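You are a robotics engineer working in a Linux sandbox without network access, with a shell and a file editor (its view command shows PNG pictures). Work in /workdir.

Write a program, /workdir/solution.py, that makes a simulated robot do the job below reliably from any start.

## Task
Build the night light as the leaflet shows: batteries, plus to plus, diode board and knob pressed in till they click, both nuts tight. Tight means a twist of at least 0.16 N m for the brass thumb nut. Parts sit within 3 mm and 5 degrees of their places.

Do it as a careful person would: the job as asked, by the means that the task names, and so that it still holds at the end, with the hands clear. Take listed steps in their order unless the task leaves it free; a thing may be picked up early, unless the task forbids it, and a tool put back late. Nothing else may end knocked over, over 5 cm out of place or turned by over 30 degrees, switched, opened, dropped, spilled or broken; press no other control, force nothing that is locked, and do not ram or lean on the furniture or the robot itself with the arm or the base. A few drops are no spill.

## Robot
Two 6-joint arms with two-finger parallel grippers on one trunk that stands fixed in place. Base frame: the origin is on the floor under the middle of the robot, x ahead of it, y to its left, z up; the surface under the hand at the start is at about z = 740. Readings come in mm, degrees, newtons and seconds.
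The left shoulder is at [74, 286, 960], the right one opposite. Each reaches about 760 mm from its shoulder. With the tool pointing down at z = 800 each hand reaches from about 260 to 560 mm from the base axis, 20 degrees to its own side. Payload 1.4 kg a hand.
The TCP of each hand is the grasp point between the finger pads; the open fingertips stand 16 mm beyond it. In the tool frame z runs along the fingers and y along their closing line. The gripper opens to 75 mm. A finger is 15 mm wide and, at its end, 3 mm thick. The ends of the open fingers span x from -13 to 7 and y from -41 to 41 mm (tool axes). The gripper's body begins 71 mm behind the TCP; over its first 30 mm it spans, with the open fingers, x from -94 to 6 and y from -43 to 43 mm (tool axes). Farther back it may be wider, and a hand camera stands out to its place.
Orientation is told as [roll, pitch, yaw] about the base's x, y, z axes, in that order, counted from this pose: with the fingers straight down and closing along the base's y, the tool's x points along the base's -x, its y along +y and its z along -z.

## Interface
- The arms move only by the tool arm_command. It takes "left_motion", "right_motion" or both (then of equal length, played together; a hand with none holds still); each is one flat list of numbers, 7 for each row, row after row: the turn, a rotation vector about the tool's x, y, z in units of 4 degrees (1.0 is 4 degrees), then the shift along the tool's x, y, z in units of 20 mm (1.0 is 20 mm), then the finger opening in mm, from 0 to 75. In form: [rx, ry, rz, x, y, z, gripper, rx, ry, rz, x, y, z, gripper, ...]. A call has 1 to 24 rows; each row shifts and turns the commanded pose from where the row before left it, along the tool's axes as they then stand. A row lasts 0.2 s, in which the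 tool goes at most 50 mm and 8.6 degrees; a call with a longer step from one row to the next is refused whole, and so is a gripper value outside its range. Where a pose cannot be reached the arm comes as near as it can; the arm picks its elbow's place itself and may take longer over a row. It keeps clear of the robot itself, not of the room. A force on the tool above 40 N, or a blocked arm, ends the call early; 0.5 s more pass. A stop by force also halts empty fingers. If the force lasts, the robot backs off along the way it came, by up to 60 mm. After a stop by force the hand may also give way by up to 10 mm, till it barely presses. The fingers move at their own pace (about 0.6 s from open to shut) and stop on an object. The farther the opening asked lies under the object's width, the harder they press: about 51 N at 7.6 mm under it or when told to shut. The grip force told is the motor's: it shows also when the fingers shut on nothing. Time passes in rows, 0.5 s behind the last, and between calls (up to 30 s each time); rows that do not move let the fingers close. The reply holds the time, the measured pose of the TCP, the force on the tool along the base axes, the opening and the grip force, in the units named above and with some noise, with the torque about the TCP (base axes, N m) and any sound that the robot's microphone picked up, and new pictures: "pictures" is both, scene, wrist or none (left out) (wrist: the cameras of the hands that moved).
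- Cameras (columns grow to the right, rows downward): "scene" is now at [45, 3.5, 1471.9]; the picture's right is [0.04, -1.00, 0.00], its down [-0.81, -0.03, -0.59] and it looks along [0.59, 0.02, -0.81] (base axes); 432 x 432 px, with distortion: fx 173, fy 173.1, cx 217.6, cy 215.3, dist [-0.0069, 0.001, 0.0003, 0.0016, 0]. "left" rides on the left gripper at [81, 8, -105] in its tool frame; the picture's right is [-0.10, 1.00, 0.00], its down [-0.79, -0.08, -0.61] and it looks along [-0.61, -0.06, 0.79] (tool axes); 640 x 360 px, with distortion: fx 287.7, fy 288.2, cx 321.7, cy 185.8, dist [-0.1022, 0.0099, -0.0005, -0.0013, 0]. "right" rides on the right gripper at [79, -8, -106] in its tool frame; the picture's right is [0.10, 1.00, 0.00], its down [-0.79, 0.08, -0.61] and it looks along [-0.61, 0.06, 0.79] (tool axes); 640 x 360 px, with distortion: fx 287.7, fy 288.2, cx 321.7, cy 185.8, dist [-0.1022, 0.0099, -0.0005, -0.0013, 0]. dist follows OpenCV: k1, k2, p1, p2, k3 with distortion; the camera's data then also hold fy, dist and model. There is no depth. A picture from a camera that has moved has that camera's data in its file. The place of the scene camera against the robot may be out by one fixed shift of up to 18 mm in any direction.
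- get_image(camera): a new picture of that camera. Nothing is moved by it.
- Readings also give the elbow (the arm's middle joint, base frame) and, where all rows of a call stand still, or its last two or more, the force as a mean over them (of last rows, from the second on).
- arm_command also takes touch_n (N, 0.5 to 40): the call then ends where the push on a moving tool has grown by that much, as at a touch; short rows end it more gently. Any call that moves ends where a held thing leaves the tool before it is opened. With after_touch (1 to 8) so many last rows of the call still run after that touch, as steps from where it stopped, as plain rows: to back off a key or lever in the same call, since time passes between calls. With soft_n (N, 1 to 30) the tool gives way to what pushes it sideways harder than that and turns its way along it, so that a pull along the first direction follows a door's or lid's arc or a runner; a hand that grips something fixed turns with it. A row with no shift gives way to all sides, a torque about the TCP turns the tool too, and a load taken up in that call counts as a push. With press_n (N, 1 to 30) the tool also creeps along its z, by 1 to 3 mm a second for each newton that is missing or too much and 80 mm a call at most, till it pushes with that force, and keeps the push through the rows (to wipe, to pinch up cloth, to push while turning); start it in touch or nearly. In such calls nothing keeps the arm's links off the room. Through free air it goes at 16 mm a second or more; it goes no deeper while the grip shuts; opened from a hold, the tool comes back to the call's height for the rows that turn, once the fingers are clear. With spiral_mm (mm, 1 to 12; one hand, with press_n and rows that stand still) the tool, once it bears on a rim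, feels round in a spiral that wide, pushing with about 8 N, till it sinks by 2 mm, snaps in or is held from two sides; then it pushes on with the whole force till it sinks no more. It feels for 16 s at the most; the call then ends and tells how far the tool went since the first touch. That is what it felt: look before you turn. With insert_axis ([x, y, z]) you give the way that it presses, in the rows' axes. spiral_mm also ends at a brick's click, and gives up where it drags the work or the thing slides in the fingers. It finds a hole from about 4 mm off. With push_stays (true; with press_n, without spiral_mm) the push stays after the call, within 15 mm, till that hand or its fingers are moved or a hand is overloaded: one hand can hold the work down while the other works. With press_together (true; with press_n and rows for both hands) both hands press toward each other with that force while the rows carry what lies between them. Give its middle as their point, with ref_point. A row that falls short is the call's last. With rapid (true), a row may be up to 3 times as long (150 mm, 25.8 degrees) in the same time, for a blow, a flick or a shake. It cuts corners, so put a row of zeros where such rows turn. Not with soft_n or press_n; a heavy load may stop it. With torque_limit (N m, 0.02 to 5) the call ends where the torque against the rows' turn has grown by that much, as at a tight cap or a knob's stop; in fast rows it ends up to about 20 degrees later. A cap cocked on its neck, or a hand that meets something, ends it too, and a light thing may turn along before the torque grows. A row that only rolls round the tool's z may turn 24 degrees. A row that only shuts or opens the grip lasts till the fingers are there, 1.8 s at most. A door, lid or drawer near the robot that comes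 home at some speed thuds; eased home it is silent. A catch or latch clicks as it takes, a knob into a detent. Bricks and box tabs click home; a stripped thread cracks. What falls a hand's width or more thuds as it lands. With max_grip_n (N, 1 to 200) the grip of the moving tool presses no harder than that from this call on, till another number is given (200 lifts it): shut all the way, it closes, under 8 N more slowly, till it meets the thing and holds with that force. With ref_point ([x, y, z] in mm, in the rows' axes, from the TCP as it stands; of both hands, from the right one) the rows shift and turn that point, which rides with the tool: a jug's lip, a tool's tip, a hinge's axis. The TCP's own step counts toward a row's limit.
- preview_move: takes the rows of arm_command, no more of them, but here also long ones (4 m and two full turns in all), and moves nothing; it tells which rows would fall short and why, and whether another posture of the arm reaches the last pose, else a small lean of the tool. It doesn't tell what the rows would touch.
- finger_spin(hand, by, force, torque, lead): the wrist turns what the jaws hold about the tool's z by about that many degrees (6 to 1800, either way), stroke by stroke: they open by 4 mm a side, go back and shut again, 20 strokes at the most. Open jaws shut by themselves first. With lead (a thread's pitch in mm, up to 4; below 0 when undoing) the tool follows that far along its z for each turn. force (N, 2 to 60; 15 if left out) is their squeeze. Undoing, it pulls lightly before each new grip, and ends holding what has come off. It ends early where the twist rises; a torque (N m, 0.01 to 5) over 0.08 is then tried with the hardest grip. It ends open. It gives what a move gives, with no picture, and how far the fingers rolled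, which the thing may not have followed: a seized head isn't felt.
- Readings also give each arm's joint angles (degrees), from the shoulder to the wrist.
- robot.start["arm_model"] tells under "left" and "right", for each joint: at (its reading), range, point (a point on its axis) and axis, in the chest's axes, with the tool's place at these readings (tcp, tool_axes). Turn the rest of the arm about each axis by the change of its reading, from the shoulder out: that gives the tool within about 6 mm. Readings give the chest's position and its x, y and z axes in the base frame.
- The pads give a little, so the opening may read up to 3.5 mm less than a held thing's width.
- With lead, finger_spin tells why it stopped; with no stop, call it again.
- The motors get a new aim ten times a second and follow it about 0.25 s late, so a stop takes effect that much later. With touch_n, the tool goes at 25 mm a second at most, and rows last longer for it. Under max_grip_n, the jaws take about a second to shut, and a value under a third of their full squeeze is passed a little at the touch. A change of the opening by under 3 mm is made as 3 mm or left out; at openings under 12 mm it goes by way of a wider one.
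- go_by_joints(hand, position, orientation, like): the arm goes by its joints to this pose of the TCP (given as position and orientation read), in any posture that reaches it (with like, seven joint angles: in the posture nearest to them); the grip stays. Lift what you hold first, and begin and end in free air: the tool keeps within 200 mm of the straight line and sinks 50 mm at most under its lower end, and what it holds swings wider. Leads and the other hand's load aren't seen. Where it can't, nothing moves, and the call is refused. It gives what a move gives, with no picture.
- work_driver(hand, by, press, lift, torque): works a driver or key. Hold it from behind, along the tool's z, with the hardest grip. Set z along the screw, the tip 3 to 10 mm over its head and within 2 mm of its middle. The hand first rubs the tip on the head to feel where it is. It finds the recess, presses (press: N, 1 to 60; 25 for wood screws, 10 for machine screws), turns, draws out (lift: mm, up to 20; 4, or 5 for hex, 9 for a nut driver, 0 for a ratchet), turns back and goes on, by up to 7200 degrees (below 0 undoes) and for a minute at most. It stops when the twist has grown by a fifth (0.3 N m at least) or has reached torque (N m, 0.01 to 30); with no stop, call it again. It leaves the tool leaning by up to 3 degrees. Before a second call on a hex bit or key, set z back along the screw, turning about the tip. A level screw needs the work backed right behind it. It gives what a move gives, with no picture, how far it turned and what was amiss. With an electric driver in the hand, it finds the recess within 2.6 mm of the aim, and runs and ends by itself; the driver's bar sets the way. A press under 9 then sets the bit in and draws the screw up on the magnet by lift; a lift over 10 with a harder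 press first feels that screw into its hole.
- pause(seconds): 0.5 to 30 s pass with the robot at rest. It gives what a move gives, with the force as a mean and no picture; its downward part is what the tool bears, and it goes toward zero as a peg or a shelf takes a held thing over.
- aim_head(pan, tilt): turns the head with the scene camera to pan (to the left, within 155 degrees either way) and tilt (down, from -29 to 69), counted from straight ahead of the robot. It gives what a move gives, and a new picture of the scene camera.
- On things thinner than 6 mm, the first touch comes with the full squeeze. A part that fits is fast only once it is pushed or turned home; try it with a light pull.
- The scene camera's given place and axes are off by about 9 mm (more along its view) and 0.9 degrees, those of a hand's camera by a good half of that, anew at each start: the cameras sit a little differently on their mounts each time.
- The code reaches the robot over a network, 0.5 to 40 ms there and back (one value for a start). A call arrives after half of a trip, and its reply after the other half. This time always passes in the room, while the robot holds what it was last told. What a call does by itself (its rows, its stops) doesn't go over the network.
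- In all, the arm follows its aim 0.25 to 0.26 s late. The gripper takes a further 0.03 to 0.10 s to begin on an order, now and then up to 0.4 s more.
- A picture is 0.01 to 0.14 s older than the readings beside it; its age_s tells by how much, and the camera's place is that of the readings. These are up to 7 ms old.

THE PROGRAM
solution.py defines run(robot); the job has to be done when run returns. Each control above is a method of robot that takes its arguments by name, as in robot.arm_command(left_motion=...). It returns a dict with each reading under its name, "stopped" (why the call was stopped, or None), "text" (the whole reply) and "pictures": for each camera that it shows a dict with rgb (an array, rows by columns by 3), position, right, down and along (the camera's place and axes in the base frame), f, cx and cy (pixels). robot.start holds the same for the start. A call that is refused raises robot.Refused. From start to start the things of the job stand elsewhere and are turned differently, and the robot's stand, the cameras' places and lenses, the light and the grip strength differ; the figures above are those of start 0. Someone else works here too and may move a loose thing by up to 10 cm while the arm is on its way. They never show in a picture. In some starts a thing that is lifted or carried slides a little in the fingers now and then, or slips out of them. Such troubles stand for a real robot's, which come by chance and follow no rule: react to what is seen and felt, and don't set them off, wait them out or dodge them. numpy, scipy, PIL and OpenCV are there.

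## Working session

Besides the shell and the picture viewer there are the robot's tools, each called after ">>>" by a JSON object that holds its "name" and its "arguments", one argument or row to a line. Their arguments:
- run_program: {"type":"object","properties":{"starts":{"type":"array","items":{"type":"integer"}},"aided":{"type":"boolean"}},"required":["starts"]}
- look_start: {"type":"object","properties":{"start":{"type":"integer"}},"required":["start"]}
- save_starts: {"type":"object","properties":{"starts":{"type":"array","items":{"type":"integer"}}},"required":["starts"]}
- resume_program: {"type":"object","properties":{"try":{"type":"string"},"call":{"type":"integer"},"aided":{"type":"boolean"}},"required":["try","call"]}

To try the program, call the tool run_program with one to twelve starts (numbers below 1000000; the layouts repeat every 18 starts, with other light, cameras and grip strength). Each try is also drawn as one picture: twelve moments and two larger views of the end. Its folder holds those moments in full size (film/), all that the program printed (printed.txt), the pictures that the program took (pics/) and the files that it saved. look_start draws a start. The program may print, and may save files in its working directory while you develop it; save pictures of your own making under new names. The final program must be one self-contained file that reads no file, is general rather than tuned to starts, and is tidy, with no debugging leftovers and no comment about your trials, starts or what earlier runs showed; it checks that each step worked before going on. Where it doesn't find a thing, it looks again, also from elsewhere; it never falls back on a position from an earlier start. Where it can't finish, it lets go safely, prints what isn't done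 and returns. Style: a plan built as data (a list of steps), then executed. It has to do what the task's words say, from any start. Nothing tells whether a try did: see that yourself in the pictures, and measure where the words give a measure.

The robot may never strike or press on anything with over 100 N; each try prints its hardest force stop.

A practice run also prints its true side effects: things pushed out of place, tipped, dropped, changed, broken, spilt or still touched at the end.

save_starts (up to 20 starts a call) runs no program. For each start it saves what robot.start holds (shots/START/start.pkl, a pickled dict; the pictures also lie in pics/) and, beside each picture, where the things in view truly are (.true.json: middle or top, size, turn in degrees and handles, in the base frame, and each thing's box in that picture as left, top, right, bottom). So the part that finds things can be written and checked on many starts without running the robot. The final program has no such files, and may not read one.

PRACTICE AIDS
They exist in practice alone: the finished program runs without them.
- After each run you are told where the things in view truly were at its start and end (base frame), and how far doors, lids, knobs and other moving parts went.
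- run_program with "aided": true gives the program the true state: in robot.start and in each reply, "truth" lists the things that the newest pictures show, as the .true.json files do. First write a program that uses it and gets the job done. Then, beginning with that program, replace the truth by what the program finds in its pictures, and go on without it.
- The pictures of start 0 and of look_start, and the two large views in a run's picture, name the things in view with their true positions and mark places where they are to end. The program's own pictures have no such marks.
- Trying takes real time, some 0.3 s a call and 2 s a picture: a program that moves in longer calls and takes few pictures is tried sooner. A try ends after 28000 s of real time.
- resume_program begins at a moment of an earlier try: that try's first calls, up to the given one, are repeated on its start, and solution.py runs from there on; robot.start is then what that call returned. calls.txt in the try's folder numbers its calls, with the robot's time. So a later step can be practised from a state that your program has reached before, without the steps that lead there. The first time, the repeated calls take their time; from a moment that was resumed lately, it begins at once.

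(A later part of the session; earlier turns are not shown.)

```bash
cd /workdir && cat src/m8_job.py
```

```text
# --------------------------------------------------------------- the bench

ON_TABLE = np.array([1, 1, 0.03, 0.01, 0.01, 0.5])
# Where the left hand looks over the table from: x, y, yaw and opening. The right one mirrors it.
OUTLOOKS = [(230, 430, 25, 75), (400, 480, 90, 32), (400, 400, 10, 8), (460, 300, 90, 8),
            (460, 300, -90, 8), (380, 110, -90, 8), (380, 120, -15, 8), (230, 130, -20, 8)]


class Bench:
    """The robot, what it believes about the things on the table, and its basic skills."""

    def __init__(self, robot):
        self.robot, self.belief = robot, Belief()
        self.arms = [Arm(robot, self.belief, side) for side in ("left", "right")]
        kinds = (BASE, *BOARDS, TOP, WALNUT_FRAME, WHITE_FRAME, *PANES, DIODE, BATTERY, BATTERY, NUT, NUT, KNOB)
        self.things = [Thing(self.belief, kind) for kind in kinds]
        self.base, self.board = self.all_of(BASE, PANE_BOARD)
        self.wall, self.table = Thing(self.belief, wall_kind(0, np.zeros((0, 2)))), None
        self.obstacles = [*self.things, self.wall]
        self.fitted, self.homes, self.tried = set(), {}, {thing: [] for thing in self.things}
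        self.drawn = np.zeros(3)

    def all_of(self, *kinds):
        return [thing for thing in self.things if thing.kind in kinds]

    def others(self, part):
        return [thing for thing in self.obstacles if thing is not part]

    def partner(self, arm):
        return self.arms[arm is self.arms[0]]

    def loose(self):
        """The things that still lie about."""
        return [thing for thing in self.things if thing.holder in (None, self.board)]

    # ---- looking

    def view(self, arm):
        if not arm.reply.get("pictures", {}).get(arm.side):
            arm.reply["pictures"] = self.robot.get_image(camera=arm.side)["pictures"]
        return View(arm, arm.reply["pictures"][arm.side], self.things)

    def search(self, wanted, outlooks):
        """Looks for things from some outlooks, each a free arm with a tool pose and an opening."""
        search = Search(self.belief, self.things)
        for arm, T, opening in outlooks:
            if not arm.load and arm.room(T) > 0:
                self.travel(arm, T, grip=opening, picture=True)
                view = self.view(arm)
                if opening > 28:
                    view.track(Hand(arm))
                    view.draw_mask()
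                search.add(view)
        search.find_all(wanted, self.arms)

    def overviews(self, aside):
        """Outlooks over the whole table, or others near them."""
        return [(arm, at(x - 20 * aside, arm.sign * (y - 35 * aside), 950 - 10 * aside, arm.sign * (yaw + 20 * aside)) @ DOWN, opening)
                for arm in self.arms for x, y, yaw, opening in OUTLOOKS]

    def close_views(self, thing):
        """Outlooks on the place where a thing was last."""
        target, outlooks = np.r_[thing.position[:2], TABLE_Z], []
        for arm in sorted(self.arms, key=lambda arm: np.linalg.norm(target - shoulder(arm.sign))):
            poses = [] if arm.load or len(outlooks) > 2 else [self.gaze(arm, target, 290, turn) for turn in (-75, -25, 25, 75)]
            outlooks += [(arm, T, 8) for T in poses if T is not None]
        return outlooks

    def locate(self, wanted):
        """Looks for those of the things that are not known: first where they were, then everywhere."""
        for aside in (None, 0, 1):
            missing = [thing for thing in wanted if not thing.known]
            if missing and aside is not None:
                self.search(missing, self.overviews(aside))
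            elif len(missing) == 1 and missing[0].position.any():
                self.search(missing, self.close_views(missing[0]))

    def measure_table(self):
        """The table is taken to end where the things on it end; the leaflet stands behind them."""
        corners = np.concatenate([moved(thing.pose, thing.kind.corners) for thing in self.loose() if thing.known])[:, :2]
        self.table = self.table or (np.maximum(corners.min(0), (STAND_FRONT + 10, -np.inf)), corners.max(0))
        self.wall.kind = wall_kind(self.table[1][0], corners)
        self.wall.put(at(z=TABLE_Z), np.zeros(6))

    def look_at_part(self, arm, part):
        """Updates a part that is about to be taken. The pane board guides the hand to its panes and to what they hide."""
        view, before = self.view(arm), part.position
        panes = [pane for pane in self.all_of(*PANES) if pane.holder is self.board]
        screened = part.kind.spins is not None and any(
            hidden(before[None] + 7 * UP, arm.camera[:3, 3], pane.pose, pane.kind.solids, 10).any() for pane in panes)
        if screened or part in panes:
            if view.track(self.board, ON_TABLE * 6) is False:
                raise Trouble("the pane board is not where it was", self.board)
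            seen = view.track(part, None if screened else (0.2, 4, 0.2, 2, 0.1, 0.5), part.pose, 0.45, not screened)
        else:
            seen = view.track(part, (8, 8, 2, 3, 3, 5))
        if not seen and not screened:
            raise Trouble(f"the {part.name} is not where it was", part)
        if np.linalg.norm(before - part.position) > 15:
            raise Trouble(f"the {part.name} has been moved")

    def look_at_base(self, arm):
        """Updates the base, the parts on it and the part in the hand."""
        view = self.view(arm)
        if self.base is not arm.load and view.track(self.base, ON_TABLE * 8) is False:
            raise Trouble("the base is not where it was", self.base)
        for diode in self.all_of(DIODE):
            if diode.holder is self.base and diode.known:
                view.track(diode, least=0.7)
        if arm.load:
            self.look_at_load(arm)

    def look_at_load(self, arm, first=False):
        """Updates the part in a hand, which may have slid between the pads."""
        view, part, tip = self.view(arm), arm.load, arm.pose @ pose(TIP)
        if part.kind in PANES:
            # Seen edge on, a pane would not betray a slip, so its pose is worked out afresh each time.
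            part.put(arm.pose @ arm.taken, (0.8, 0.25, 0.8, 0.5, 1, 0.5), arm, tip)
            view.track(part, least=0.4)
        elif view.track(part, sliding(part), tip, 0.4, not first) is False:
            raise Trouble(f"the {part.name} does not sit in the hand as it should")
        if not arm.holds():
            raise Trouble(f"the {part.name} has left the hand")

    def look_from_side(self, arm):
        """A hand's own camera hardly sees its load slide along the line of sight, so the other hand's camera has a look."""
        other, part, tip = self.partner(arm), arm.load, pose(TIP)
        post = self.side_post(arm)
        if post is None:
            return
        self.go(other, post)
        arm.play([arm.command], picture=True)
        own, side = self.view(arm), self.view(other)
        side.things = [*self.things, Hand(arm)]
        with self.belief.supposing():
            part.put(arm.pose @ arm.taken, sliding(part) * (1, 0.7, 1, 0.3, 0.7, 0.3), arm, arm.pose @ tip)
            seen = all(view.track(thing, least=least) for view, thing, least in (
                (own, self.base, 0.55), (side, self.base, 0.55), (side, part, 0.6), (own, part, 0.4)))
            slide = to_twist(inverse(tip) @ part.local @ inverse(arm.taken) @ tip) * (1, 0, 1, 0, 1, 0)
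        note(f"    side {seen} slide {slide} before", to_twist(inverse(tip) @ part.local @ inverse(arm.taken) @ tip))  # dbg
        if seen:
            arm.taken = tip @ from_twist(slide) @ inverse(tip) @ arm.taken
            part.put(arm.pose @ arm.taken, (0.5, 0.35, 0.5, 0.6, 0.6, 0.6), arm, arm.pose @ tip)
            own.track(part, least=0.4)
        self.park(other)

    # ---- moving

    def travel(self, arm, goal, **options):
        """Goes to a tool pose through free air, with the other hand out of the way."""
        if not self.partner(arm).parked:
            self.park(self.partner(arm))
        if arm.room(goal) < 0:
            raise Trouble(f"the {arm.side} arm does not reach that far")
        self.go(arm, goal, **options)

    def go(self, arm, goal, **options):
        arm.parked = False
        arm.anchor()
        arm.follow(route(arm, arm.joints_for(goal), [*self.obstacles, Hand(self.partner(arm))]), **options)

    def park(self, arm):
        self.go(arm, at(270, arm.sign * 420, 950, arm.sign * 30) @ DOWN)
        arm.parked = True

    def side_post(self, arm):
        """The pose of the other hand from which its camera best sees the part in this one, and the base, or None."""
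        other, part, hand = self.partner(arm), arm.load, Hand(arm)
        view = View(other, self.robot.start["pictures"][other.side], [*self.things, hand])
        spheres, sight, best = hand_spheres(other.opening), unit(part.position - arm.camera[:3, 3]), (0, None)
        for heading, dip, distance, swing, lean in itertools.product(range(0, 360, 15), (27, 42), (230, 290), (-60, 0, 60), (0, 25)):
            ray, T = (rz(heading) @ ry(dip))[:3, 0], rz(heading) @ ry(-lean) @ rz(swing) @ DOWN
            T = shifted(T, part.position - ray * distance - (T @ other.eye)[:3, 3])
            if other.load or other.room(T) < 6 or clearance(T, spheres, [*self.obstacles, hand])[0] < 25:
                continue
            joints, beside = other.joints_for(T), np.linalg.norm((moved(T, spheres[:, :3]) - arm.pose[:3, 3])[:, :2], axis=1)
            if (beside - spheres[:, 3]).min() > 110 and np.linalg.norm(other.links(joints)[:, None] - arm.links(arm.joints), axis=2).min() > 140:
                with self.belief.supposing():
                    other.motors = other.motors_for(joints)
                    worth = view.prominence(part) * view.prominence(self.base) ** 0.3
                worth *= np.linalg.norm(np.cross(ray, sight)) * (0.3 + abs(ray @ arm.pose[:3, 1]))
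                best = max(best, (worth, T), key=lambda post: post[0])
        note(f"    post {best[0]}", best[0] and to_twist(best[1] @ DOWN))  # dbg
        return best[1]

    def gaze(self, arm, target, distance, turn=0):
        """A tool pose from which the camera sees a point from about so far, or None."""
        outward = target - shoulder(arm.sign)
        heading = np.arctan2(outward[1], outward[0]) / RAD
        for lean, swing in itertools.product((0, 12, 24, 36), (0, 25, -25)):
            T = rz(heading) @ ry(-lean) @ rz(turn + swing) @ DOWN
            T = shifted(T, target - moved(T @ arm.eye, unit((0, -0.3, 1)) * distance))
            if arm.room(T) > 5 and clearance(T, hand_spheres(75), self.obstacles)[0] > 20:
                return T
        return None

    def spots(self, part):
        """Poses in which a part could be laid down with room around it."""
        kind, others = part.kind, [thing for thing in self.others(part) if thing.holder is not part]
        low, high = self.table[0] + (0 if part is self.base else 12), self.table[1]
        spots = np.array([at(x, y, TABLE_Z - kind.low[2], yaw) for x in np.arange(low[0] + kind.high[1] + 1, 540, 25)
                          for y in range(-450, 451, 25) for yaw in range(0, 360, 60 if kind.spins == 2 else 30)])
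        corners = kind.corners @ spots[:, :2, :3].transpose(0, 2, 1) + spots[:, None, :2, 3]
        spots = spots[((corners > low) & (corners < high)).all((1, 2))]
        spheres = load_spheres(kind.solids[:1] if part is self.base else kind.solids, np.eye(4), 25)
        gaps = clearance(spots, spheres, others, table=False)
        spots = spots[gaps >= np.clip(np.sort(gaps)[-40:].min(initial=18), 9, 18)]
        if part.kind in LAYERS:
            board = self.all_of(FRAME_BOARD)[0]
            rails = np.array([board.pose @ at(0, y, RAIL_TOP, yaw) for y in range(-90, 91, 10) for yaw in (0, 180)])
            spots = np.r_[spots, rails[clearance(rails, spheres, [t for t in others if t is not board], table=False) > 14]]
        return spots

    # ---- taking and leaving

    def steer(self, arm, points, targets, joints, tolerance, tries=8):
        """Nudges the wrist till points of the tool lie over their targets, both given as functions. Counts the nudges."""
        for count in range(tries + 1):
            change, miss = arm.correction(points(), targets(), joints)
            if miss < tolerance or count == tries:
                note(f"    steer {count} miss {miss:.2f} {change}")  # dbg
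                return count
            arm.nudge(change * (0, 0, 0, 1, 1, 1))

    def grip(self, part, move, force):
        """Goes to a part and shuts the fingers on it."""
        arm, grasp = move.arm, move.grasp

        def above(distance):
            return part.pose @ approach([grasp], distance)[0]
        opening = min(grasp.width + 2 * move.gap, 75)
        self.tried[part].append(move)
        self.homes.setdefault(part, part.pose)
        self.travel(arm, above(45 if arm.room(above(45)) > 3 else 28), grip=max(opening, 45), picture=True)
        for distance in (18, 0):
            arm.way_out = part.pose[:3, :3] @ grasp.away
            self.look_at_part(arm, part)
            if distance == 0:
                tip = moved(grasp.tool, [TIP])
                self.steer(arm, lambda: moved(arm.pose, [TIP]), lambda: moved(part.pose, tip + grasp.away * distance_to(arm, part, grasp)),
                           (3, 4), 0.35 * move.gap, 3)
            arm.glide(above(distance), step=6, grip=opening, picture=distance > 0)
        for _ in range(2):
            if abs(distance_to(arm, part, grasp)) > 1.2:
                arm.glide(above(0))
        note("    grasp err", to_twist(inverse(above(0)) @ arm.pose))  # dbg
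        arm.shut(force)
        arm.grasp = grasp
        if not arm.holds():
            raise Trouble(f"the fingers have not closed on the {part.name}", part)

    def take(self, part, move):
        """Grips a part and lifts it."""
        arm = move.arm
        self.grip(part, move, 200)
        slotted, low = part.holder is self.board, arm.pose
        self.attach(arm, part, move.grasp)
        arm.glide(shifted(low, arm.way_out * 26), step=4 if slotted else 7, picture=True)
        arm.way_out = UP
        if slotted and self.view(arm).track(self.board, ON_TABLE * 3) is False:
            arm.glide(low, step=4)
            self.let_go(arm, part.pose, ON_TABLE, self.board)
            raise Trouble(f"the board has come up with the {part.name}", self.board)
        self.look_at_load(arm, first=True)
        note("    in hand", to_twist(part.local @ move.grasp.square), arm.opening, arm.reply[arm.side + "_ft_force"])  # dbg

    def draw_board(self, pane, move):
        """Draws the board nearer by a pane. Lifted by a leaning hand, the pane would jam in its slot."""
        arm = move.arm
        self.grip(pane, move, 20)
        start, wanted = arm.pose, DRAW - self.drawn
        arm.glide(shifted(start, wanted), step=4, learn=False)
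        lag = wanted - (arm.pose - start)[:3, 3]
        arm.glide(shifted(start, wanted + lag * (0.8, 0, 0)), step=4, learn=False)
        drawn = (arm.pose - start)[:3, 3] * (1, 0, 0)
        self.drawn += drawn
        self.board.put(shifted(self.board.pose, drawn), ON_TABLE * 3)
        arm.play([arm.resting()] * 2)
        arm.set_grip(24)
        arm.back_out()
        self.board.forget()
        self.locate([self.board])

    def attach(self, arm, part, grasp):
        """The pads centre the part and square it up; along the pads it stays as it lay."""
        tip = pose(TIP)
        slip = to_twist(inverse(arm.pose @ tip) @ part.pose @ grasp.tool @ tip)
        round_one = part.kind.spins == 2
        held = arm.pose @ tip @ from_twist(slip * (1, 0, 1, 0.3, 1, 0)) @ inverse(grasp.square @ tip)
        sigma = (0.8, 0.35, 0.6) + ((0.5, 0.5, 0.1) if round_one else (1.2 + abs(grasp.lean) / 3, 1.2, 0.7))
        part.put(held, sigma, arm, arm.pose @ tip)
        arm.load, arm.taken = part, part.local

    def tool_for(self, arm, goal, height=0.0):
        return shifted(goal, UP * height) @ inverse(arm.load.local)

    def let_go(self, arm, place, sigma, holder=None, gap=4.0):
        """Opens the fingers and draws back from a part that now stands at the given place."""
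        part, grasp = arm.load, arm.grasp
        arm.play([arm.resting()] * 2)
        arm.set_grip(grasp.width + 2 * gap)
        arm.load = None
        part.put(place, sigma, holder)
        away = place[:3, :3] @ grasp.away
        arm.glide(shifted(arm.pose, away * 26), step=7, picture=True)

    def lay_down(self, arm, goal):
        """Sets the held part down on the table."""
        part = arm.load
        self.travel(arm, self.tool_for(arm, goal, 22), picture=True)
        self.look_at_load(arm)
        arm.glide(self.tool_for(arm, goal, 6), step=6)
        arm.glide(self.tool_for(arm, goal, -4), step=4, learn=False)
        place = at(*part.position[:2], goal[2, 3], yaw_of(part.pose))
        self.let_go(arm, place, ON_TABLE * 2 + (0, 0, 0.3, 0, 0, 0), gap=6)
        if not self.view(arm).track(part, ON_TABLE * 8):
            raise Trouble(f"the {part.name} does not lie where it was put", part)

    def put_aside(self, arm):
        """Lays the held part down nearby; a pane goes back into its holder."""
        part, grasp = arm.load, arm.grasp
        if part.kind in PANES:
            return self.lay_down(arm, self.homes[part])
        spots = self.spots(part)
        costs = reach_costs(arm, spots, [grasp], True)[:, 0] + np.linalg.norm(spots[:, :3, 3] - part.position, axis=1) / 100
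        for n in costs.argsort():
            if np.isfinite(costs[n]) and crowding(spots[n], [grasp], True, 5, self.others(part))[0] < 1:
                return self.lay_down(arm, spots[n])
        raise Trouble(f"there is no room for the {part.name}")

    def free(self, arm):
        """After a mishap, gets a hand clear of what it touches and checks that it still has its load."""
        if arm.load and not arm.holds():
            arm.load.forget()
            arm.load = None
        if not arm.load and not arm.grip:
            arm.set_grip(arm.opening + 8)
        if not arm.parked:
            arm.back_out()

    def planner(self, part):
        return Planner(self.arms, part, self.obstacles, self.tried[part])

    def carry(self, part, goals, lift=28):
        """Takes a part in a grip that serves one of the goals, by way of other spots if need be."""
        for _ in range(3):
            move = self.planner(part).plan(goals(), lift, lambda: self.spots(part))
            note(f"  {part.name}: {move.arm.side} cost {move.cost:.1f} final {move.final} gap {move.gap} tool {to_twist(move.grasp.tool @ DOWN)} goal {to_twist(move.goal)}")  # dbg
            if part.kind in PANES and not move.final:
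                self.draw_board(part, move)
            else:
                self.take(part, move)
                if move.final:
                    return move
                self.lay_down(move.arm, move.goal)
            self.tried[part].pop()
        raise Trouble(f"the {part.name} cannot be brought within reach")

    def offset(self, part, place):
        """How far a part is from its place on the base, in the base's axes."""
        local = inverse(self.base.pose) @ part.pose
        return local[:3, 3] - place[:3, 3]


def sliding(part):
    """By about how much a part may slide in the fingers, at their tips and in the tool's axes."""
    return np.array((3, 0.3, 4, 0, 0, 0) if part.kind.spins == 2 else (5, 0.5, 5, 2, 8, 2))


def distance_to(arm, part, grasp):
    """How far the fingertips still are from a grasp, along its way in."""
    return (moved(inverse(part.pose) @ arm.pose, TIP) - moved(grasp.tool, TIP)) @ grasp.away
```

```bash
cd /workdir && cat src/m5_arm.py; cat src/z_debug.py
```

```text
# -------------------------------------------------------------------- arms

class Arm(ArmModel):
    """Drives one arm in joint space, making up for its calibration errors and its friction."""

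    def __init__(self, robot, belief, side):
        super().__init__(belief, side, robot.start, robot.start["pictures"][side])
        self.robot, self.reply = robot, robot.start
        self.command, self.grip, self.load, self.taken = self.motors.copy(), 75.0, None, None
        self.droop = np.array([0.0, -0.3, 0.25, -0.2, 0.0, 0.0])
        self.friction = np.array([0.35, 1.3, 0.9, 1.1, 1.15, 0.95])
        self.kick = np.array([self.friction * 1.5] * 2)
        self.heard, self.parked, self.grasp, self.way_out = "", False, None, UP

    def anchor(self):
        """Sets the robot's commanded pose anew, since it creeps off the sum of the rows. For free air only."""
        with contextlib.suppress(self.robot.Refused):
            self.reply = self.robot.go_by_joints(hand=self.side, like=list(self.reply[self.side + "_joint angles"]),
                                                 **pose_reading(chain(self.sign, self.command)[0]))
            self.take_reading(self.reply)

    def motors_for(self, joints):
        return joints - self.bias(joints - self.errors[self.OFFSET])

    def room(self, T, sink=10.0, elbow=0.0):
        """Degrees left to a joint limit, the stand or a least elbow angle, at tool poses of any leading shape."""
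        motors = self.joints_for(T) - self.bias(self.motors)
        return np.fmin(joint_room(motors), np.fmin(stand_gap(self.sign, motors, sink) / 2, motors[..., 2] - elbow))

    def links(self, joints):
        """Points along the arm from its elbow to its fingers, for true joint angles."""
        tool, points, _ = self.chain(joints)
        return np.concatenate([np.linspace(a, b, 6) for a, b in itertools.pairwise([*points[2:5], tool[:3, 3]])])

    def play(self, commands, grip=None, picture=False, **options):
        """Sends joint commands as rows; one row each, unless the step is too long for one."""
        self.grip = self.grip if grip is None else float(np.clip(grip, 0, 75))
        rows, last, longest = [], self.command, 3 if options.get("rapid") else 1
        for command in np.clip(commands, JOINT_LOW - (5, 8, 12, 1.7, 5, 1.7), JOINT_HIGH + (5, 4, 5, 1.7, 5, 1.7)):
            for count in itertools.count(1):
                poses = chain(self.sign, np.linspace(last, command, count + 1))[0]
                steps = np.array([to_twist(inverse(a) @ b) for a, b in zip(poses, poses[1:])])
                if (np.linalg.norm(steps.reshape(-1, 2, 3), axis=2) < np.array([48, 8.4]) * longest).all():
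                    break
            rows += [[*(step[3:] / 4), *(step[:3] / 20), self.grip] for step in steps]
            last = command
        for first in range(0, len(rows), 24):
            motion = [float(v) for row in rows[first:first + 24] for v in row]
            shot = "wrist" if picture and first + 24 >= len(rows) else "none"
            self.reply = self.robot.arm_command(**{self.side + "_motion": motion}, pictures=shot, **options)
            self.heard += self.reply["text"]
            if self.reply["stopped"] or "out of reach" in self.reply["text"]:
                self.take_reading(self.reply)
                self.command = last = self.motors.copy()
                if self.reply["stopped"] or abs(np.array(rows)[:, :6]).max() > 1e-3:
                    raise Trouble(f"the {self.side} arm has stopped short: {self.reply['stopped'] or 'out of reach'}")
        self.command = last
        self.take_reading(self.reply, self.command - self.droop)

    def follow(self, path, extra=0, learn=True, **options):
        """Follows true joint angles, leading each joint by its friction. Extra is added to the commands."""
        targets = np.array([self.motors_for(q) for q in path])
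        commands, last, way = [], self.motors - self.BACKLASH * self.lag, np.zeros(6)
        run = np.zeros(6)
        for target in targets:
            step = target - last
            moving = abs(step) > 0.06
            run = np.where(moving, np.where(step * way > 0, run, 0) + abs(step), run)
            way, last = np.where(moving, np.sign(step), way), np.where(moving, target, last)
            held = np.where(way == 0, self.motors, target + self.BACKLASH * way)
            commands.append(held + self.droop + self.friction * way)
        if self.load and self.load.kind in STAGES:
            extra = np.array([self.bearing(q, self.chain(q)[0][:3, 3], (0, 0, BASE_WEIGHT)) for q in path])
        commands = np.array(commands) + extra
        self.play([*commands, commands[-1]], **options)
        if learn:
            miss = np.where(run > 0.4, np.clip(held - self.motors, -0.8, 0.8), 0)
            self.droop += 0.5 * miss
            self.friction += 0.15 * miss * way

    def reaching(self, T):
        """True joint angles for tool poses that have to be within reach."""
        joints = self.joints_for(T)
        if joint_room(joints - self.bias(self.motors)).min() < -1.5:
            raise Trouble(f"the {self.side} arm does not reach that far")
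        return joints

    def straight(self, goal, step=10.0):
        """True joint angles along a straight line of the tool."""
        start = self.pose
        twist = to_twist(inverse(start) @ goal)
        count = int(max(np.linalg.norm(twist[:3]), np.linalg.norm(twist[3:]) * 4) / step) + 1
        return self.reaching(np.array([start @ from_twist(twist * (k + 1) / count) for k in range(count)]))

    def glide(self, goal, step=10.0, **options):
        self.follow(self.straight(goal, step), **options)

    def back_out(self):
        """Draws the hand out of whatever it is in."""
        goals = [shifted(self.pose, self.way_out * distance) for distance in (50, 30, 15)]
        goals, self.way_out = [goal for goal in goals if self.room(goal) > 0], UP
        if self.pose[2, 3] < TABLE_Z + 170:
            self.follow(self.straight(goals[0], 7) if goals else [self.joints - (0, 3, 0, 0, 0, 0)], learn=False)

    def resting(self):
        """The command under which the joints stay where they are without any strain."""
        return self.motors + self.droop

    def nudge(self, change, **options):
        """Moves joints by fractions of a degree with one short pulse, and learns how hard that has to be."""
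        way = np.sign(change) * (abs(change) > 0.035)
        size, index = np.minimum(abs(change), 0.6), ((way > 0).astype(int), np.arange(6))
        rest, before = self.resting(), self.motors
        self.play([rest + way * (self.kick[index] + 1.8 * size), rest], rapid=True, **options)
        self.kick[index] += abs(way) * 1.3 * np.clip(size - way * (self.motors - before), -0.3, 0.25)
        self.kick = np.clip(self.kick, 0.7 * self.friction, 2.6 * self.friction)

    def correction(self, points, targets, joints):
        """The change of some joints that takes points of the tool to targets, and the miss that would be left."""
        _, origins, axes = self.chain(self.joints)
        J = RAD * np.cross(axes, points[:, None] - origins).transpose(0, 2, 1) * np.isin(np.arange(6), joints)
        rise = float(1 in joints)
        A = np.r_[J[:, :2].reshape(-1, 6), rise * J[:, 2].mean(0)[None]]
        wanted = np.r_[(targets - points)[:, :2].ravel(), rise * (targets - points)[:, 2].mean()]
        change = np.linalg.solve(A.T @ A + np.diag([1e-3, 1e-3, 1e-3, 0.02, 0.02, 0.05]), A.T @ wanted)
        return change, np.linalg.norm(J[:, :2, 3:] @ change[3:], axis=1).max()

    def set_grip(self, opening, **options):
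        self.play([self.command] * 2, grip=opening, **options)

    def shut(self, force):
        """Shuts the fingers with at most so much force, and waits for them."""
        self.play([self.resting()] * 2, grip=0, max_grip_n=force)
        for _ in range(4):
            before = self.opening
            self.set_grip(0)
            if abs(before - self.opening) < 0.5 and self.reply[self.side + "_grip_force"] > min(force / 2, 20):
                break

    def holds(self):
        """Whether the shut fingers stand as far apart as the last grasp should leave them."""
        return abs(self.opening - self.grasp.width + 1) < min(3 + abs(self.grasp.lean) / 5, self.opening + 1)

    def bearing(self, joints, point, force):
        """What to add to the joint commands for the tool to press with a force at a point."""
        _, origins, axes = self.chain(joints)
        return (axes * np.cross(point - origins, force)).sum(1) / 1000 / STIFFNESS


# ---- development only
import pickle as _pickle, traceback as _tb, re as _re, sys as _sys
np.set_printoptions(precision=2, suppress=True, linewidth=200)
CALLS = [0]
_notes = open('notes.txt', 'w')
def note(*a): print(*a, file=_notes, flush=True)
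_FULL = {'base': 'night light base', 'white frame': 'white acrylic frame', 'top plate': 'slotted top plate', 'knob': 'dimmer knob', 'battery': 'blue battery', 'nut': 'brass thumb nut', 'orange pane': 'orange acrylic pane', 'green pane': 'green acrylic pane', 'blue pane': 'blue acrylic pane'}
def truth(b, a, part):
    if not b.robot.truth: return ''
    if not a.reply.get('pictures'): a.play([a.command], picture=True)
    T = b.robot.truth
    c = [t for t in T if t['name'] == _FULL.get(part.name, part.name)]; B = b.robot.true_base
    if not c or B is None: return ''
    t = min(c, key=lambda t: np.linalg.norm(np.array(t['centre']) - part.position))
    return f"TRUE {moved(inverse(at(*B['centre'][:2], 743, B['yaw'])), t['centre'])} yaw {wrapped(t['yaw'] - B['yaw'])} tilt {t['tilt']} base {B['centre']} {B['yaw']}"
def sounds(a): return [l for l in a.reply['text'].split('\n') if not _re.match(r'(left|right|time|chest|head)', l)]
SNAPS = {}
def snapshot(b, left):
    who = [None, *b.arms, *b.things]; ix = lambda x: [i for i, w in enumerate(who) if w is x][0]
    arms = [{k: (ix(v) if k == 'load' else v and dict(vars(v)) if k == 'grasp' else {a: c for a, c in v.items() if a != 'pictures'} if k == 'reply' else v) for k, v in vars(a).items() if k not in ('robot', 'belief')} for a in b.arms]
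    SNAPS[b.robot.n] = _pickle.dumps(dict(P=b.belief.P, arms=arms, left=left, table=b.table, drawn=b.drawn, fitted=[ix(t) for t in b.fitted], homes={ix(t): T for t, T in getattr(b, 'homes', {}).items()},
        stage=STAGES.index(b.base.kind), things=[(ix(t.holder), t.local, t.known) for t in b.things]))
def restore(robot, start, blob):
    S = _pickle.loads(blob); own, robot.start = robot.start, start; b = Bench(robot); robot.start = own; who = [None, *b.arms, *b.things]
    b.belief.P[:] = S['P']; b.table = S['table']; b.drawn = S.get('drawn', b.drawn); b.fitted = {who[i] for i in S['fitted']}; b.homes = {who[i]: T for i, T in S['homes'].items()}; b.base.kind = STAGES[S['stage']]
    for a, d in zip(b.arms, S['arms']):
        vars(a).update(d); a.load = who[d['load']]
        if d['grasp']: a.grasp = Grasp.__new__(Grasp); vars(a.grasp).update(d['grasp'])
    for t, (h, T, k) in zip(b.things, S['things']): t.holder, t.local, t.known = who[h], T, k
    for t in b.all_of(*PANES):
        if t.holder is None and t.known: t.put(t.pose, IN_SLOT, b.board)
    if b.table: b.measure_table()
    return b, S['left']
def unpack(r): return dict(r, pictures={k: dict(p, rgb=cv2.imdecode(np.frombuffer(p['rgb'], np.uint8), 1)) for k, p in r['pictures'].items()})
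class Recorder:
    def __init__(s, robot):
        s._r, s.start, s.Refused, s.log, s.truth, s.n, s.first, s.true_base = robot, robot.start, robot.Refused, [], [], 0, 0, None
        s._note('start', {}, robot.start)
    def _note(s, name, kw, r):
        c = {k: v for k, v in r.items() if k != 'pictures'}
        c['pictures'] = {k: dict(p, rgb=cv2.imencode('.png', p['rgb'], [cv2.IMWRITE_PNG_COMPRESSION, 1])[1].tobytes()) for k, p in (r.get('pictures') or {}).items()}
        s.log.append((name, kw, c)); s.n = CALLS[0] = len(s.log) - 1
        if r.get('truth'):
            s.truth = r['truth']; s.true_base = ([t for t in s.truth if t['name'] == 'night light base'] or [s.true_base])[0]
    def __getattr__(s, name):
        def call(**kw):
            try: r = getattr(s._r, name)(**kw)
            except s.Refused as e:
                s.log.append((name, kw, str(e))); s.n += 1; raise
            s._note(name, kw, r)
            if r.get('time_s', 0) > CAP: raise RuntimeError('time cap')
            return r
        return call
import time as _time
_run = run
RESUME, START, CAP = None, [None], 2000
def resumed(rec):
    path, call, count = RESUME
    START[0], snaps = _pickle.load(open(path, 'rb'))
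    bench, left = restore(rec, unpack(START[0]), snaps[call]); steps = list(PLAN)[-left:]
    while steps and count and execute(bench, steps): steps.pop(0); count -= 1
    snapshot(bench, len(steps))
    if count: withdraw(bench)
def run(robot):
    rec = Recorder(robot)
    try: resumed(rec) if RESUME else _run(rec)
    except Exception: note(_tb.format_exc()); print('EXC', _tb.format_exc()[-300:])
    finally: note('cpu', _time.process_time()); _pickle.dump(rec.log, open('log.pkl', 'wb')); _pickle.dump((START[0] or rec.log[0][2], SNAPS), open('snaps.pkl', 'wb'))
```

```bash
cd /workdir && cat src/m4_belief.py
```

```text
# ------------------------------------------------------------------ belief

class Belief:
    """Error-state Kalman filter. Its members own a slice of the state each."""

    SIZE = 200

    def __init__(self):
        self.P = np.zeros((self.SIZE, self.SIZE))
        self.members, self.used = [], 0

    def enrol(self, member, count):
        self.members.append(member)
        self.used += count
        return slice(self.used - count, self.used)

    def reset(self, slot, covariance):
        self.P[slot, :] = self.P[:, slot] = 0
        self.P[slot, slot] = covariance

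    @contextlib.contextmanager
    def supposing(self):
        """Whatever is learnt within this context is forgotten after it."""
        saved = [(owner, {name: value.copy() if isinstance(value, np.ndarray) else value for name, value in vars(owner).items()})
                 for owner in (self, *self.members)]
        yield
        for owner, state in saved:
            vars(owner).update(state)

    def absorb(self, linearise, information, gradient):
        """Takes in a quadratic cost on a deviation; linearise() gives the deviation and its Jacobian."""
        total = np.zeros(self.SIZE)
        for _ in range(3):
            deviation, A = linearise()
            gain = self.P @ A.T @ np.linalg.inv(np.eye(len(A)) + information @ A @ self.P @ A.T)
            step = -gain @ (gradient + information @ (deviation - A @ total)) - total
            total += step
            for member in self.members:
                member.correct(step[member.slot])
        self.P -= gain @ information @ A @ self.P
        self.P = (self.P + self.P.T) / 2


class Thing:
    """A thing whose pose is known relative to its holder: an arm, another thing or the room."""

    def __init__(self, belief, kind):
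        self.belief, self.kind, self.name = belief, kind, kind.name
        self.holder, self.local, self.known = None, np.eye(4), False
        self.slot = belief.enrol(self, 6)

    @property
    def pose(self):
        return self.local if self.holder is None else self.holder.pose @ self.local

    @property
    def position(self):
        return self.pose[:3, 3]

    def correct(self, step):
        self.local = self.local @ from_twist(step)

    def twists(self):
        """How the state's errors move the thing in the room."""
        out = np.zeros((6, Belief.SIZE)) if self.holder is None else self.holder.twists()
        out[:, self.slot] += adjoint(self.pose)
        return out

    def noise(self, sigma, frame):
        A = adjoint(inverse(self.pose) @ (pose(self.position) if frame is None else frame)) * sigma
        if self.kind.spins is not None:
            A[3 + self.kind.spins] = 0
        return A @ A.T

    def put(self, T, sigma, holder=None, frame=None):
        """Sets the pose, with errors sigma in the given frame (the room's axes by default)."""
        self.holder, self.known = holder, True
        self.local = T if holder is None else inverse(holder.pose) @ T
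        self.belief.reset(self.slot, self.noise(sigma, frame))

    def forget(self):
        """Leaves the pose as a mere hint of where to look."""
        self.local, self.holder, self.known = self.pose, None, False

    def loosen(self, sigma, frame=None):
        self.belief.P[self.slot, self.slot] += self.noise(sigma, frame)


def camera_pose(picture):
    left, _, right = np.linalg.svd(np.array([picture[k] for k in ("right", "down", "along")]).T)
    T = pose(picture["position"])
    T[:3, :3] = left @ right
    return T


class ArmModel:
    """Where an arm's tool and camera truly are, given the motors' readings."""

    OFFSET, SAG, MOUNT, LENS, SLACK, STANCE = (slice(a, b) for a, b in itertools.pairwise((0, 6, 10, 16, 19, 25, 31)))
    SIGMA = np.array([0.5, 0.25, 0.2, 2.7, 1.8, 2.7, 0.03, 0.06, 0.25, 0.3, 3, 3, 6, 0.5, 0.4, 0.4, 0.4, 1.5, 1.5])
    SLACK_SIGMA = np.array([0.13, 0.08, 0.1, 0.13, 0.13, 0.13])
    BACKLASH = np.array([0.17, 0.07, 0.05, 0.11, 0.12, 0.11])

    def __init__(self, belief, side, reply, picture):
        self.belief, self.side, self.sign = belief, side, 1 if side == "left" else -1
        self.slot, self.errors = belief.enrol(self, 31), np.zeros(31)
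        self.errors[self.SAG] = 0.05, 0.1, 0.8, 0.5
        # However far the joints are off, the tool's place reads about right in the middle of the arm's range.
        self.middle = at(400, 300 * self.sign, 850)
        home = joints_for(self.sign, self.middle @ DOWN)
        tool, points, axes = chain(self.sign, home)
        self.errors[self.STANCE] = *(tool - chain(self.sign, home + self.bias(home))[0])[:3, 3], 0, -0.55, 0
        spread = np.eye(31)
        spread[self.STANCE][:3, self.OFFSET] = -RAD * np.cross(axes, tool[:3, 3] - points).T
        spread *= np.r_[self.SIGMA, self.SLACK_SIGMA, 1.5, 1.5, 1.5, 0.2, 0.3, 0]
        belief.reset(self.slot, spread @ spread.T)
        self.mount = inverse(read_pose(reply, side)) @ camera_pose(picture)
        self.motors = read_motors(reply, side, self.sign)
        self.lag, self.opening = np.zeros(6), reply[side + "_opening"]

    def correct(self, step):
        self.errors += step

    def bias(self, motors):
        """True joint angles less the motors' angles, apart from the backlash."""
        out = self.errors[self.OFFSET] + self.errors[self.SLACK]
        out[1:5] += self.errors[self.SAG] * weight_torques(self.sign, motors)
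        return out

    @property
    def stance(self):
        """How the whole arm is displaced."""
        return self.middle @ from_twist(self.errors[self.STANCE]) @ inverse(self.middle)

    def chain(self, joints):
        """The tool's pose and the joints' points and axes, for true joint angles."""
        (tool, points, axes), T = chain(self.sign, joints), self.stance
        return T @ tool, moved(T, points), axes @ T[:3, :3].T

    def joints_for(self, T):
        """True joint angles for tool poses."""
        return joints_for(self.sign, inverse(self.stance) @ T)

    @property
    def joints(self):
        return self.motors + self.bias(self.motors) - self.BACKLASH * self.lag

    @property
    def pose(self):
        return self.chain(self.joints)[0]

    @property
    def eye(self):
        """The camera's pose in the tool's frame."""
        return self.mount @ from_twist(self.errors[self.MOUNT])

    @property
    def camera(self):
        return self.pose @ self.eye

    @property
    def lens(self):
        return self.errors[self.LENS]

    def twists(self):
        _, points, axes = self.chain(self.joints)
        screws = np.c_[RAD * np.cross(points, axes), axes].T
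        out = np.zeros((6, Belief.SIZE))
        own = out[:, self.slot]
        own[:, self.OFFSET] = own[:, self.SLACK] = screws
        own[:, self.SAG] = screws[:, 1:5] * weight_torques(self.sign, self.motors)
        own[:, self.STANCE] = adjoint(self.middle)
        return out

    def camera_twists(self):
        """How the state's errors move the camera and change its lens."""
        out = np.r_[self.twists(), np.zeros((3, Belief.SIZE))]
        own = out[:, self.slot]
        own[:6, self.MOUNT] = adjoint(self.camera)
        own[6:, self.LENS] = np.eye(3)
        return out

    def strain(self, degrees):
        """Allows for the arm having been bent by a load."""
        index = np.arange(Belief.SIZE)[self.slot][self.SLACK]
        self.belief.P[index, index] += degrees ** 2

    def take_reading(self, reply, command=None):
        """Follows the motors; the play in a joint is partly drawn anew when it moves."""
        motors = read_motors(reply, self.side, self.sign)
        travel = abs(motors - self.motors)
        self.lag = np.clip(self.lag + np.where(travel > 0.08, motors - self.motors, 0) / 0.2, -1, 1)
        if command is not None:
            self.lag = np.where(travel > 1, np.clip((command - motors) * 2, -1, 1), self.lag)
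        keep = np.exp(-travel.max() / 25) * np.where(travel > 0.08, 0.9, 0.99)
        index = np.arange(Belief.SIZE)[self.slot][self.SLACK]
        self.errors[self.SLACK] *= keep
        P = self.belief.P
        P[index, :] *= keep[:, None]
        P[:, index] *= keep
        P[index, index] += (1 - keep ** 2) * self.SLACK_SIGMA ** 2
        self.motors, self.opening = motors, reply[self.side + "_opening"]


# ------------------------------------------------------------------ vision

def sample(image, pixels, how=cv2.INTER_LINEAR):
    pixels = np.asarray(pixels, np.float32)
    flat = pixels.reshape(-1, pixels.shape[-2], 2)
    return cv2.remap(image, flat, None, how).reshape(pixels.shape[:-1] + image.shape[2:])


def hidden(points, eye, T, solids, margin=-0.4):
    """Which points lie behind boxes, given in the frame T, as seen from the eye."""
    back = inverse(T)
    start = moved(back, points)[:, None]
    ray = moved(back, eye) - start
    ray = np.where(abs(ray) < 1e-9, 1e-9, ray)
    a, b = (solids[:, 0] - margin - start) / ray, (solids[:, 1] + margin - start) / ray
    enter, leave = np.minimum(a, b).max(2), np.maximum(a, b).min(2)
    return ((enter < leave) & (leave > 0.02) & (enter < 1)).any(1)


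class Hand:
    """An arm's hand, as a thing of exactly known pose."""

    name, known, holder = "hand", True, None

    def __init__(self, arm):
        edges = finger_edges(arm.opening)
        self.kind = Kind(self.name, [lambda eye: edges], hand_solids(arm.opening))
        self.arm, self.twists = arm, arm.twists

    @property
    def pose(self):
        return self.arm.pose


class View:
    """One picture. It is valid until its camera moves."""

    def __init__(self, source, picture, things):
        self.source, self.picture, self.things = source, picture, things
        self.rgb = picture["rgb"]
        self.smooth = cv2.GaussianBlur(self.rgb.astype(np.float32), (0, 0), 0.8)
        self.slopes = [cv2.Sobel(self.smooth, cv2.CV_32F, dx, 1 - dx, scale=1 / 8) for dx in (1, 0)]
        self.draw_mask()

    def draw_mask(self):
        """Marks the pixels that show the room rather than the gripper."""
        self.free = np.ones(self.rgb.shape[:2], np.uint8)
        if isinstance(self.source, ArmModel):
            body = np.array([(x, y, -56) for x in (-98, 7) for y in (-50, 0, 50)] + [(7, -50, -70), (7, 50, -70)])
            for corners in [body] + [c for way in (1, -1) for c in finger_corners(self.source.opening, way)]:
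                pixels = self.project(moved(inverse(self.source.eye), corners))
                cv2.fillConvexPoly(self.free, cv2.convexHull(pixels.round().astype(np.int32)), 0)
            self.free[-60:] = 0
            self.free = cv2.erode(self.free, np.ones((9, 9)))

    def project(self, points, lens_change=0):
        """Pixels of points in the camera's frame."""
        zoom, right, down = self.source.lens + lens_change
        p = self.picture
        k1, k2, p1, p2, k3 = p["dist"]
        depth = np.maximum(points[..., 2], 0.45 * np.hypot(points[..., 0], points[..., 1]) + 1)
        x, y = points[..., 0] / depth, points[..., 1] / depth
        r = x * x + y * y
        bend = 1 + r * (k1 + r * (k2 + r * k3))
        return np.stack([p["f"] * (1 + zoom / 100) * (x * bend + 2 * p1 * x * y + p2 * (r + 2 * x * x)) + p["cx"] + right,
                         p["fy"] * (1 + zoom / 100) * (y * bend + 2 * p2 * x * y + p1 * (r + 2 * y * y)) + p["cy"] + down], -1)

    def pixels(self, points):
        return self.project(moved(inverse(self.source.camera), points))

    def shows(self, pixels, margin=4):
        return ((pixels > margin) & (pixels < np.array(self.free.shape[::-1]) - 1 - margin)).all(-1)

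    def open_to(self, points, but=None):
        """Which points of the room are in plain sight."""
        pixels = self.pixels(points)
        good = self.shows(pixels)
        good[good] = self.free[tuple(pixels[good].round().astype(int).T[::-1])] > 0
        eye = self.source.camera[:3, 3]
        for other in self.things:
            if other.known and other is not but and good.any():
                margin = 1.3 if other.holder is self.source else -0.4
                good[good] = ~hidden(points[good], eye, other.pose, other.kind.solids, margin)
        return good

    def visible_edges(self, thing, relative):
        eye = inverse(relative)[:3, 3]
        edges = thing.kind.edges(eye)
        if not isinstance(thing, Hand):
            edges = edges[self.open_to(moved(self.source.camera @ relative, edges[:, :3]), but=thing)]
            if thing.kind.boxy:
                edges = edges[~hidden(edges[:, :3], eye, np.eye(4), thing.kind.solids)]
        return edges

    def prominence(self, thing):
        """How much of a thing shows, and from how near."""
        relative = inverse(self.source.camera) @ thing.pose
        return len(self.visible_edges(thing, relative)) / np.linalg.norm(relative[:3, 3])

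    def outline(self, edges, relative, lens_change):
        """Pixels of edge samples and their outward normals in the picture."""
        here, ahead, outside = (self.project(moved(relative, edges[:, :3] + 0.05 * step), lens_change)
                                for step in (0, edges[:, 3:6], edges[:, 6:9]))
        normals = unit((ahead - here)[:, ::-1] * (1, -1))
        return here, normals * np.where((normals * (outside - here)).sum(1) < 0, -1, 1)[:, None]

    def contrast(self, pixels, normals, colours, how=cv2.INTER_LINEAR):
        """How steeply the colours fall off along the normals."""
        return -sum((sample(slope, pixels, how) * colours).sum(-1) * normals[..., k] for k, slope in enumerate(self.slopes))

    def slide(self, pixels, normals, colours, reach, swing):
        """Shifts and turns an outline in the picture to where it meets the most contrast."""
        pick = slice(None, None, 1 + len(pixels) // 120)
        centre = pixels.mean(0)
        radius = np.linalg.norm(pixels - centre, axis=1).max()
        steps = np.arange(-int(reach / 2), int(reach / 2) + 1) * 2.0
        shifts = np.stack(np.meshgrid(steps, steps), -1).reshape(-1, 1, 2)
        best, count = (-np.inf, pixels), min(6, int(swing * RAD * radius / 3))
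        for angle in np.arange(-count, count + 1) * swing / max(count, 1):
            placed = (pixels - centre) @ rz(angle)[:2, :2].T + centre
            score = np.clip(self.contrast(placed[pick] + shifts, normals[pick], colours[pick]), -3, 7).mean(1)
            score -= 0.3 * ((shifts ** 2).sum((1, 2)) / reach ** 2 + (angle / swing) ** 2)
            if score.max() > best[0]:
                best = score.max(), placed + shifts[score.argmax()]
        return best[1]

    def snap(self, pixels, normals, colours, reach):
        """The nearest strong edge along each normal, and its strength."""
        offsets = np.arange(-reach - 0.5, reach + 0.6, 0.5)
        slope = self.contrast(pixels[:, None] + normals[:, None] * offsets[:, None],
                              normals[:, None], colours[:, None], cv2.INTER_CUBIC)
        before, mid, after = slope[:, :-2], slope[:, 1:-1], slope[:, 2:]
        peaks = np.where((mid >= before) & (mid > after), mid, 0) * np.exp(-0.5 * (offsets[1:-1] / reach) ** 2)
        k = np.arange(len(pixels)), peaks.argmax(1)
        offset = offsets[1:-1][k[1]] + 0.25 * (before[k] - after[k]) / np.minimum(before[k] - 2 * mid[k] + after[k], -1e-6)
        return pixels + normals * np.clip(offset, -reach - 1, reach + 1)[:, None], peaks[k]

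    def relation(self, thing):
        """The thing's pose in the camera, and how the state's errors change it and the lens."""
        A = self.source.camera_twists()
        A[:6] = adjoint(inverse(thing.pose)) @ (thing.twists() - A[:6])
        return inverse(self.source.camera) @ thing.pose, A

    def fit(self, thing):
        """Fits a thing's edges near where it is believed to be; None if too little of it shows."""
        start, A = self.relation(thing)
        prior = 2 * A @ self.source.belief.P @ A.T
        edges = self.visible_edges(thing, start)
        if len(edges) < 14:
            return None

        def distances(change, points, targets, normals):
            def across(c):
                return ((self.project(moved(start @ from_twist(c), points), c[6:]) - targets) * normals).sum(1)
            errors = across(change)
            return errors, np.array([(across(change + 1e-3 * e) - errors) / 1e-3 for e in np.eye(9)]).T

        change = np.zeros(9)
        pixels, normals = self.outline(edges, start, 0)
        J = distances(change, edges[:, :3], pixels, normals)[1]
        spread = 2.2 * np.sqrt(((J @ prior) * J).sum(1).max())
        reaches = [r for r in (7, 4.5) if r < spread] + [3, 2]
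        if spread > 6:
            reaches.insert(0, None)
        for reach in reaches:
            relative = start @ from_twist(change)
            edges = self.visible_edges(thing, relative)
            if len(edges) < 14:
                return None
            pixels, normals = self.outline(edges, relative, change[6:])
            if reach is None:
                swing = min(12.0, 2 * np.sqrt(np.diag(prior)[3:6].max())) + 0.1
                targets, trust = self.slide(pixels, normals, edges[:, 9:], min(spread, 50), swing), np.ones(len(edges))
            else:
                targets, strength = self.snap(pixels, normals, edges[:, 9:], reach)
                trust = np.where(strength > 1.5, np.minimum(strength / 6, 1), 0)
            scale, bloat = 0.15 * (reach or 40) + 0.1, 0.0
            for _ in range(3):
                errors, J = distances(change, edges[:, :3], targets, normals)
                weights = trust / (1 + ((errors - bloat) / scale) ** 2) / (0.3 ** 2 * max(1, len(edges) / 40))
                # Blur moves all edges in or out by a common amount, which is left open.
                common = weights / (weights.sum() + 0.35 ** -2)
                weighted = J * weights[:, None] - np.outer(weights, common @ J)
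                information, gradient = J.T @ weighted, errors @ weighted
                step = -prior @ np.linalg.solve(np.eye(9) + information @ prior, gradient - information @ change) - change
                change, gradient, errors = change + step, gradient + information @ step, errors + J @ step
                bloat = common @ errors
        matched = (trust > 0) & (abs(errors - bloat) < 0.8)
        # The model's size and squareness are only so good, which matters for small things.
        blur = 0.4 / np.linalg.norm(edges[:, :3] - edges[:, :3].mean(0), axis=1).max()
        depth = np.r_[inverse(relative)[:3, 3] * blur, np.zeros(6)]
        flaws = np.outer(depth, depth) + np.diag(np.r_[[0.08] * 3, [0.3 * blur / RAD] * 3, 0, 0, 0] ** 2)
        soften = np.linalg.inv(np.eye(9) + information @ flaws)
        return Fit(start @ from_twist(change), self.source.lens + change[6:], soften @ information, soften @ gradient,
                   matched.mean(), matched.sum(), np.sqrt(max(-change @ gradient, 0)))

    def track(self, thing, slip=None, frame=None, least=0.55, only_slips=False):
        """Corrects the belief by this picture. True if the thing is there, False if not, None if out of sight.

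        Where that explains the picture better, the thing is taken to have slipped, by about slip in the frame.
        """
        belief, best = self.source.belief, None
        before, seen = belief.P.copy(), None
        for scale in (0,) if slip is None else (0, 0.25, 1):
            if scale:
                thing.loosen(np.multiply(slip, scale), frame)
            found = self.fit(thing)
            if found:
                seen = False
                if found.surprise < 5 and (not best or found.beats(best[0])):
                    best = found, scale, belief.P.copy()
            belief.P[:] = before
            if best and best[0].share > 0.94:
                break
        note(f"    [{CALLS[0]}{self.source.side[0]}] {thing.name} {bool(best and best[0].share >= least) or seen}", best and f"{best[0].share:.2f}/{best[0].count}/{best[0].surprise:.1f} slip {best[1]}", "" if best or not found else f"{found.share:.2f}/{found.count}/{found.surprise:.1f}")  # dbg
        if not best or best[0].share < least:
            return seen
        if best[1] or not only_slips:
            belief.P[:] = best[2]
            self.accept(thing, best[0])
        return True

    def accept(self, thing, found):
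        def linearise():
            relative, A = self.relation(thing)
            return np.r_[to_twist(inverse(found.relative) @ relative), self.source.lens - found.lens], A
        self.source.belief.absorb(linearise, found.information, found.gradient)


class Fit:
    """The outcome of fitting an edge model: the pose in the camera and the cost around it."""

    def __init__(self, relative, lens, information, gradient, share, count, surprise):
        self.relative, self.lens, self.information, self.gradient = relative, lens, information, gradient
        self.share, self.count, self.surprise = share, count, surprise

    def beats(self, other):
        """Whether it matches clearly more edges than another fit, and leaves clearly fewer unmatched."""
        return self.count > 1.04 * other.count + 3 and 1 - self.share < 0.75 * (1 - other.share)
```

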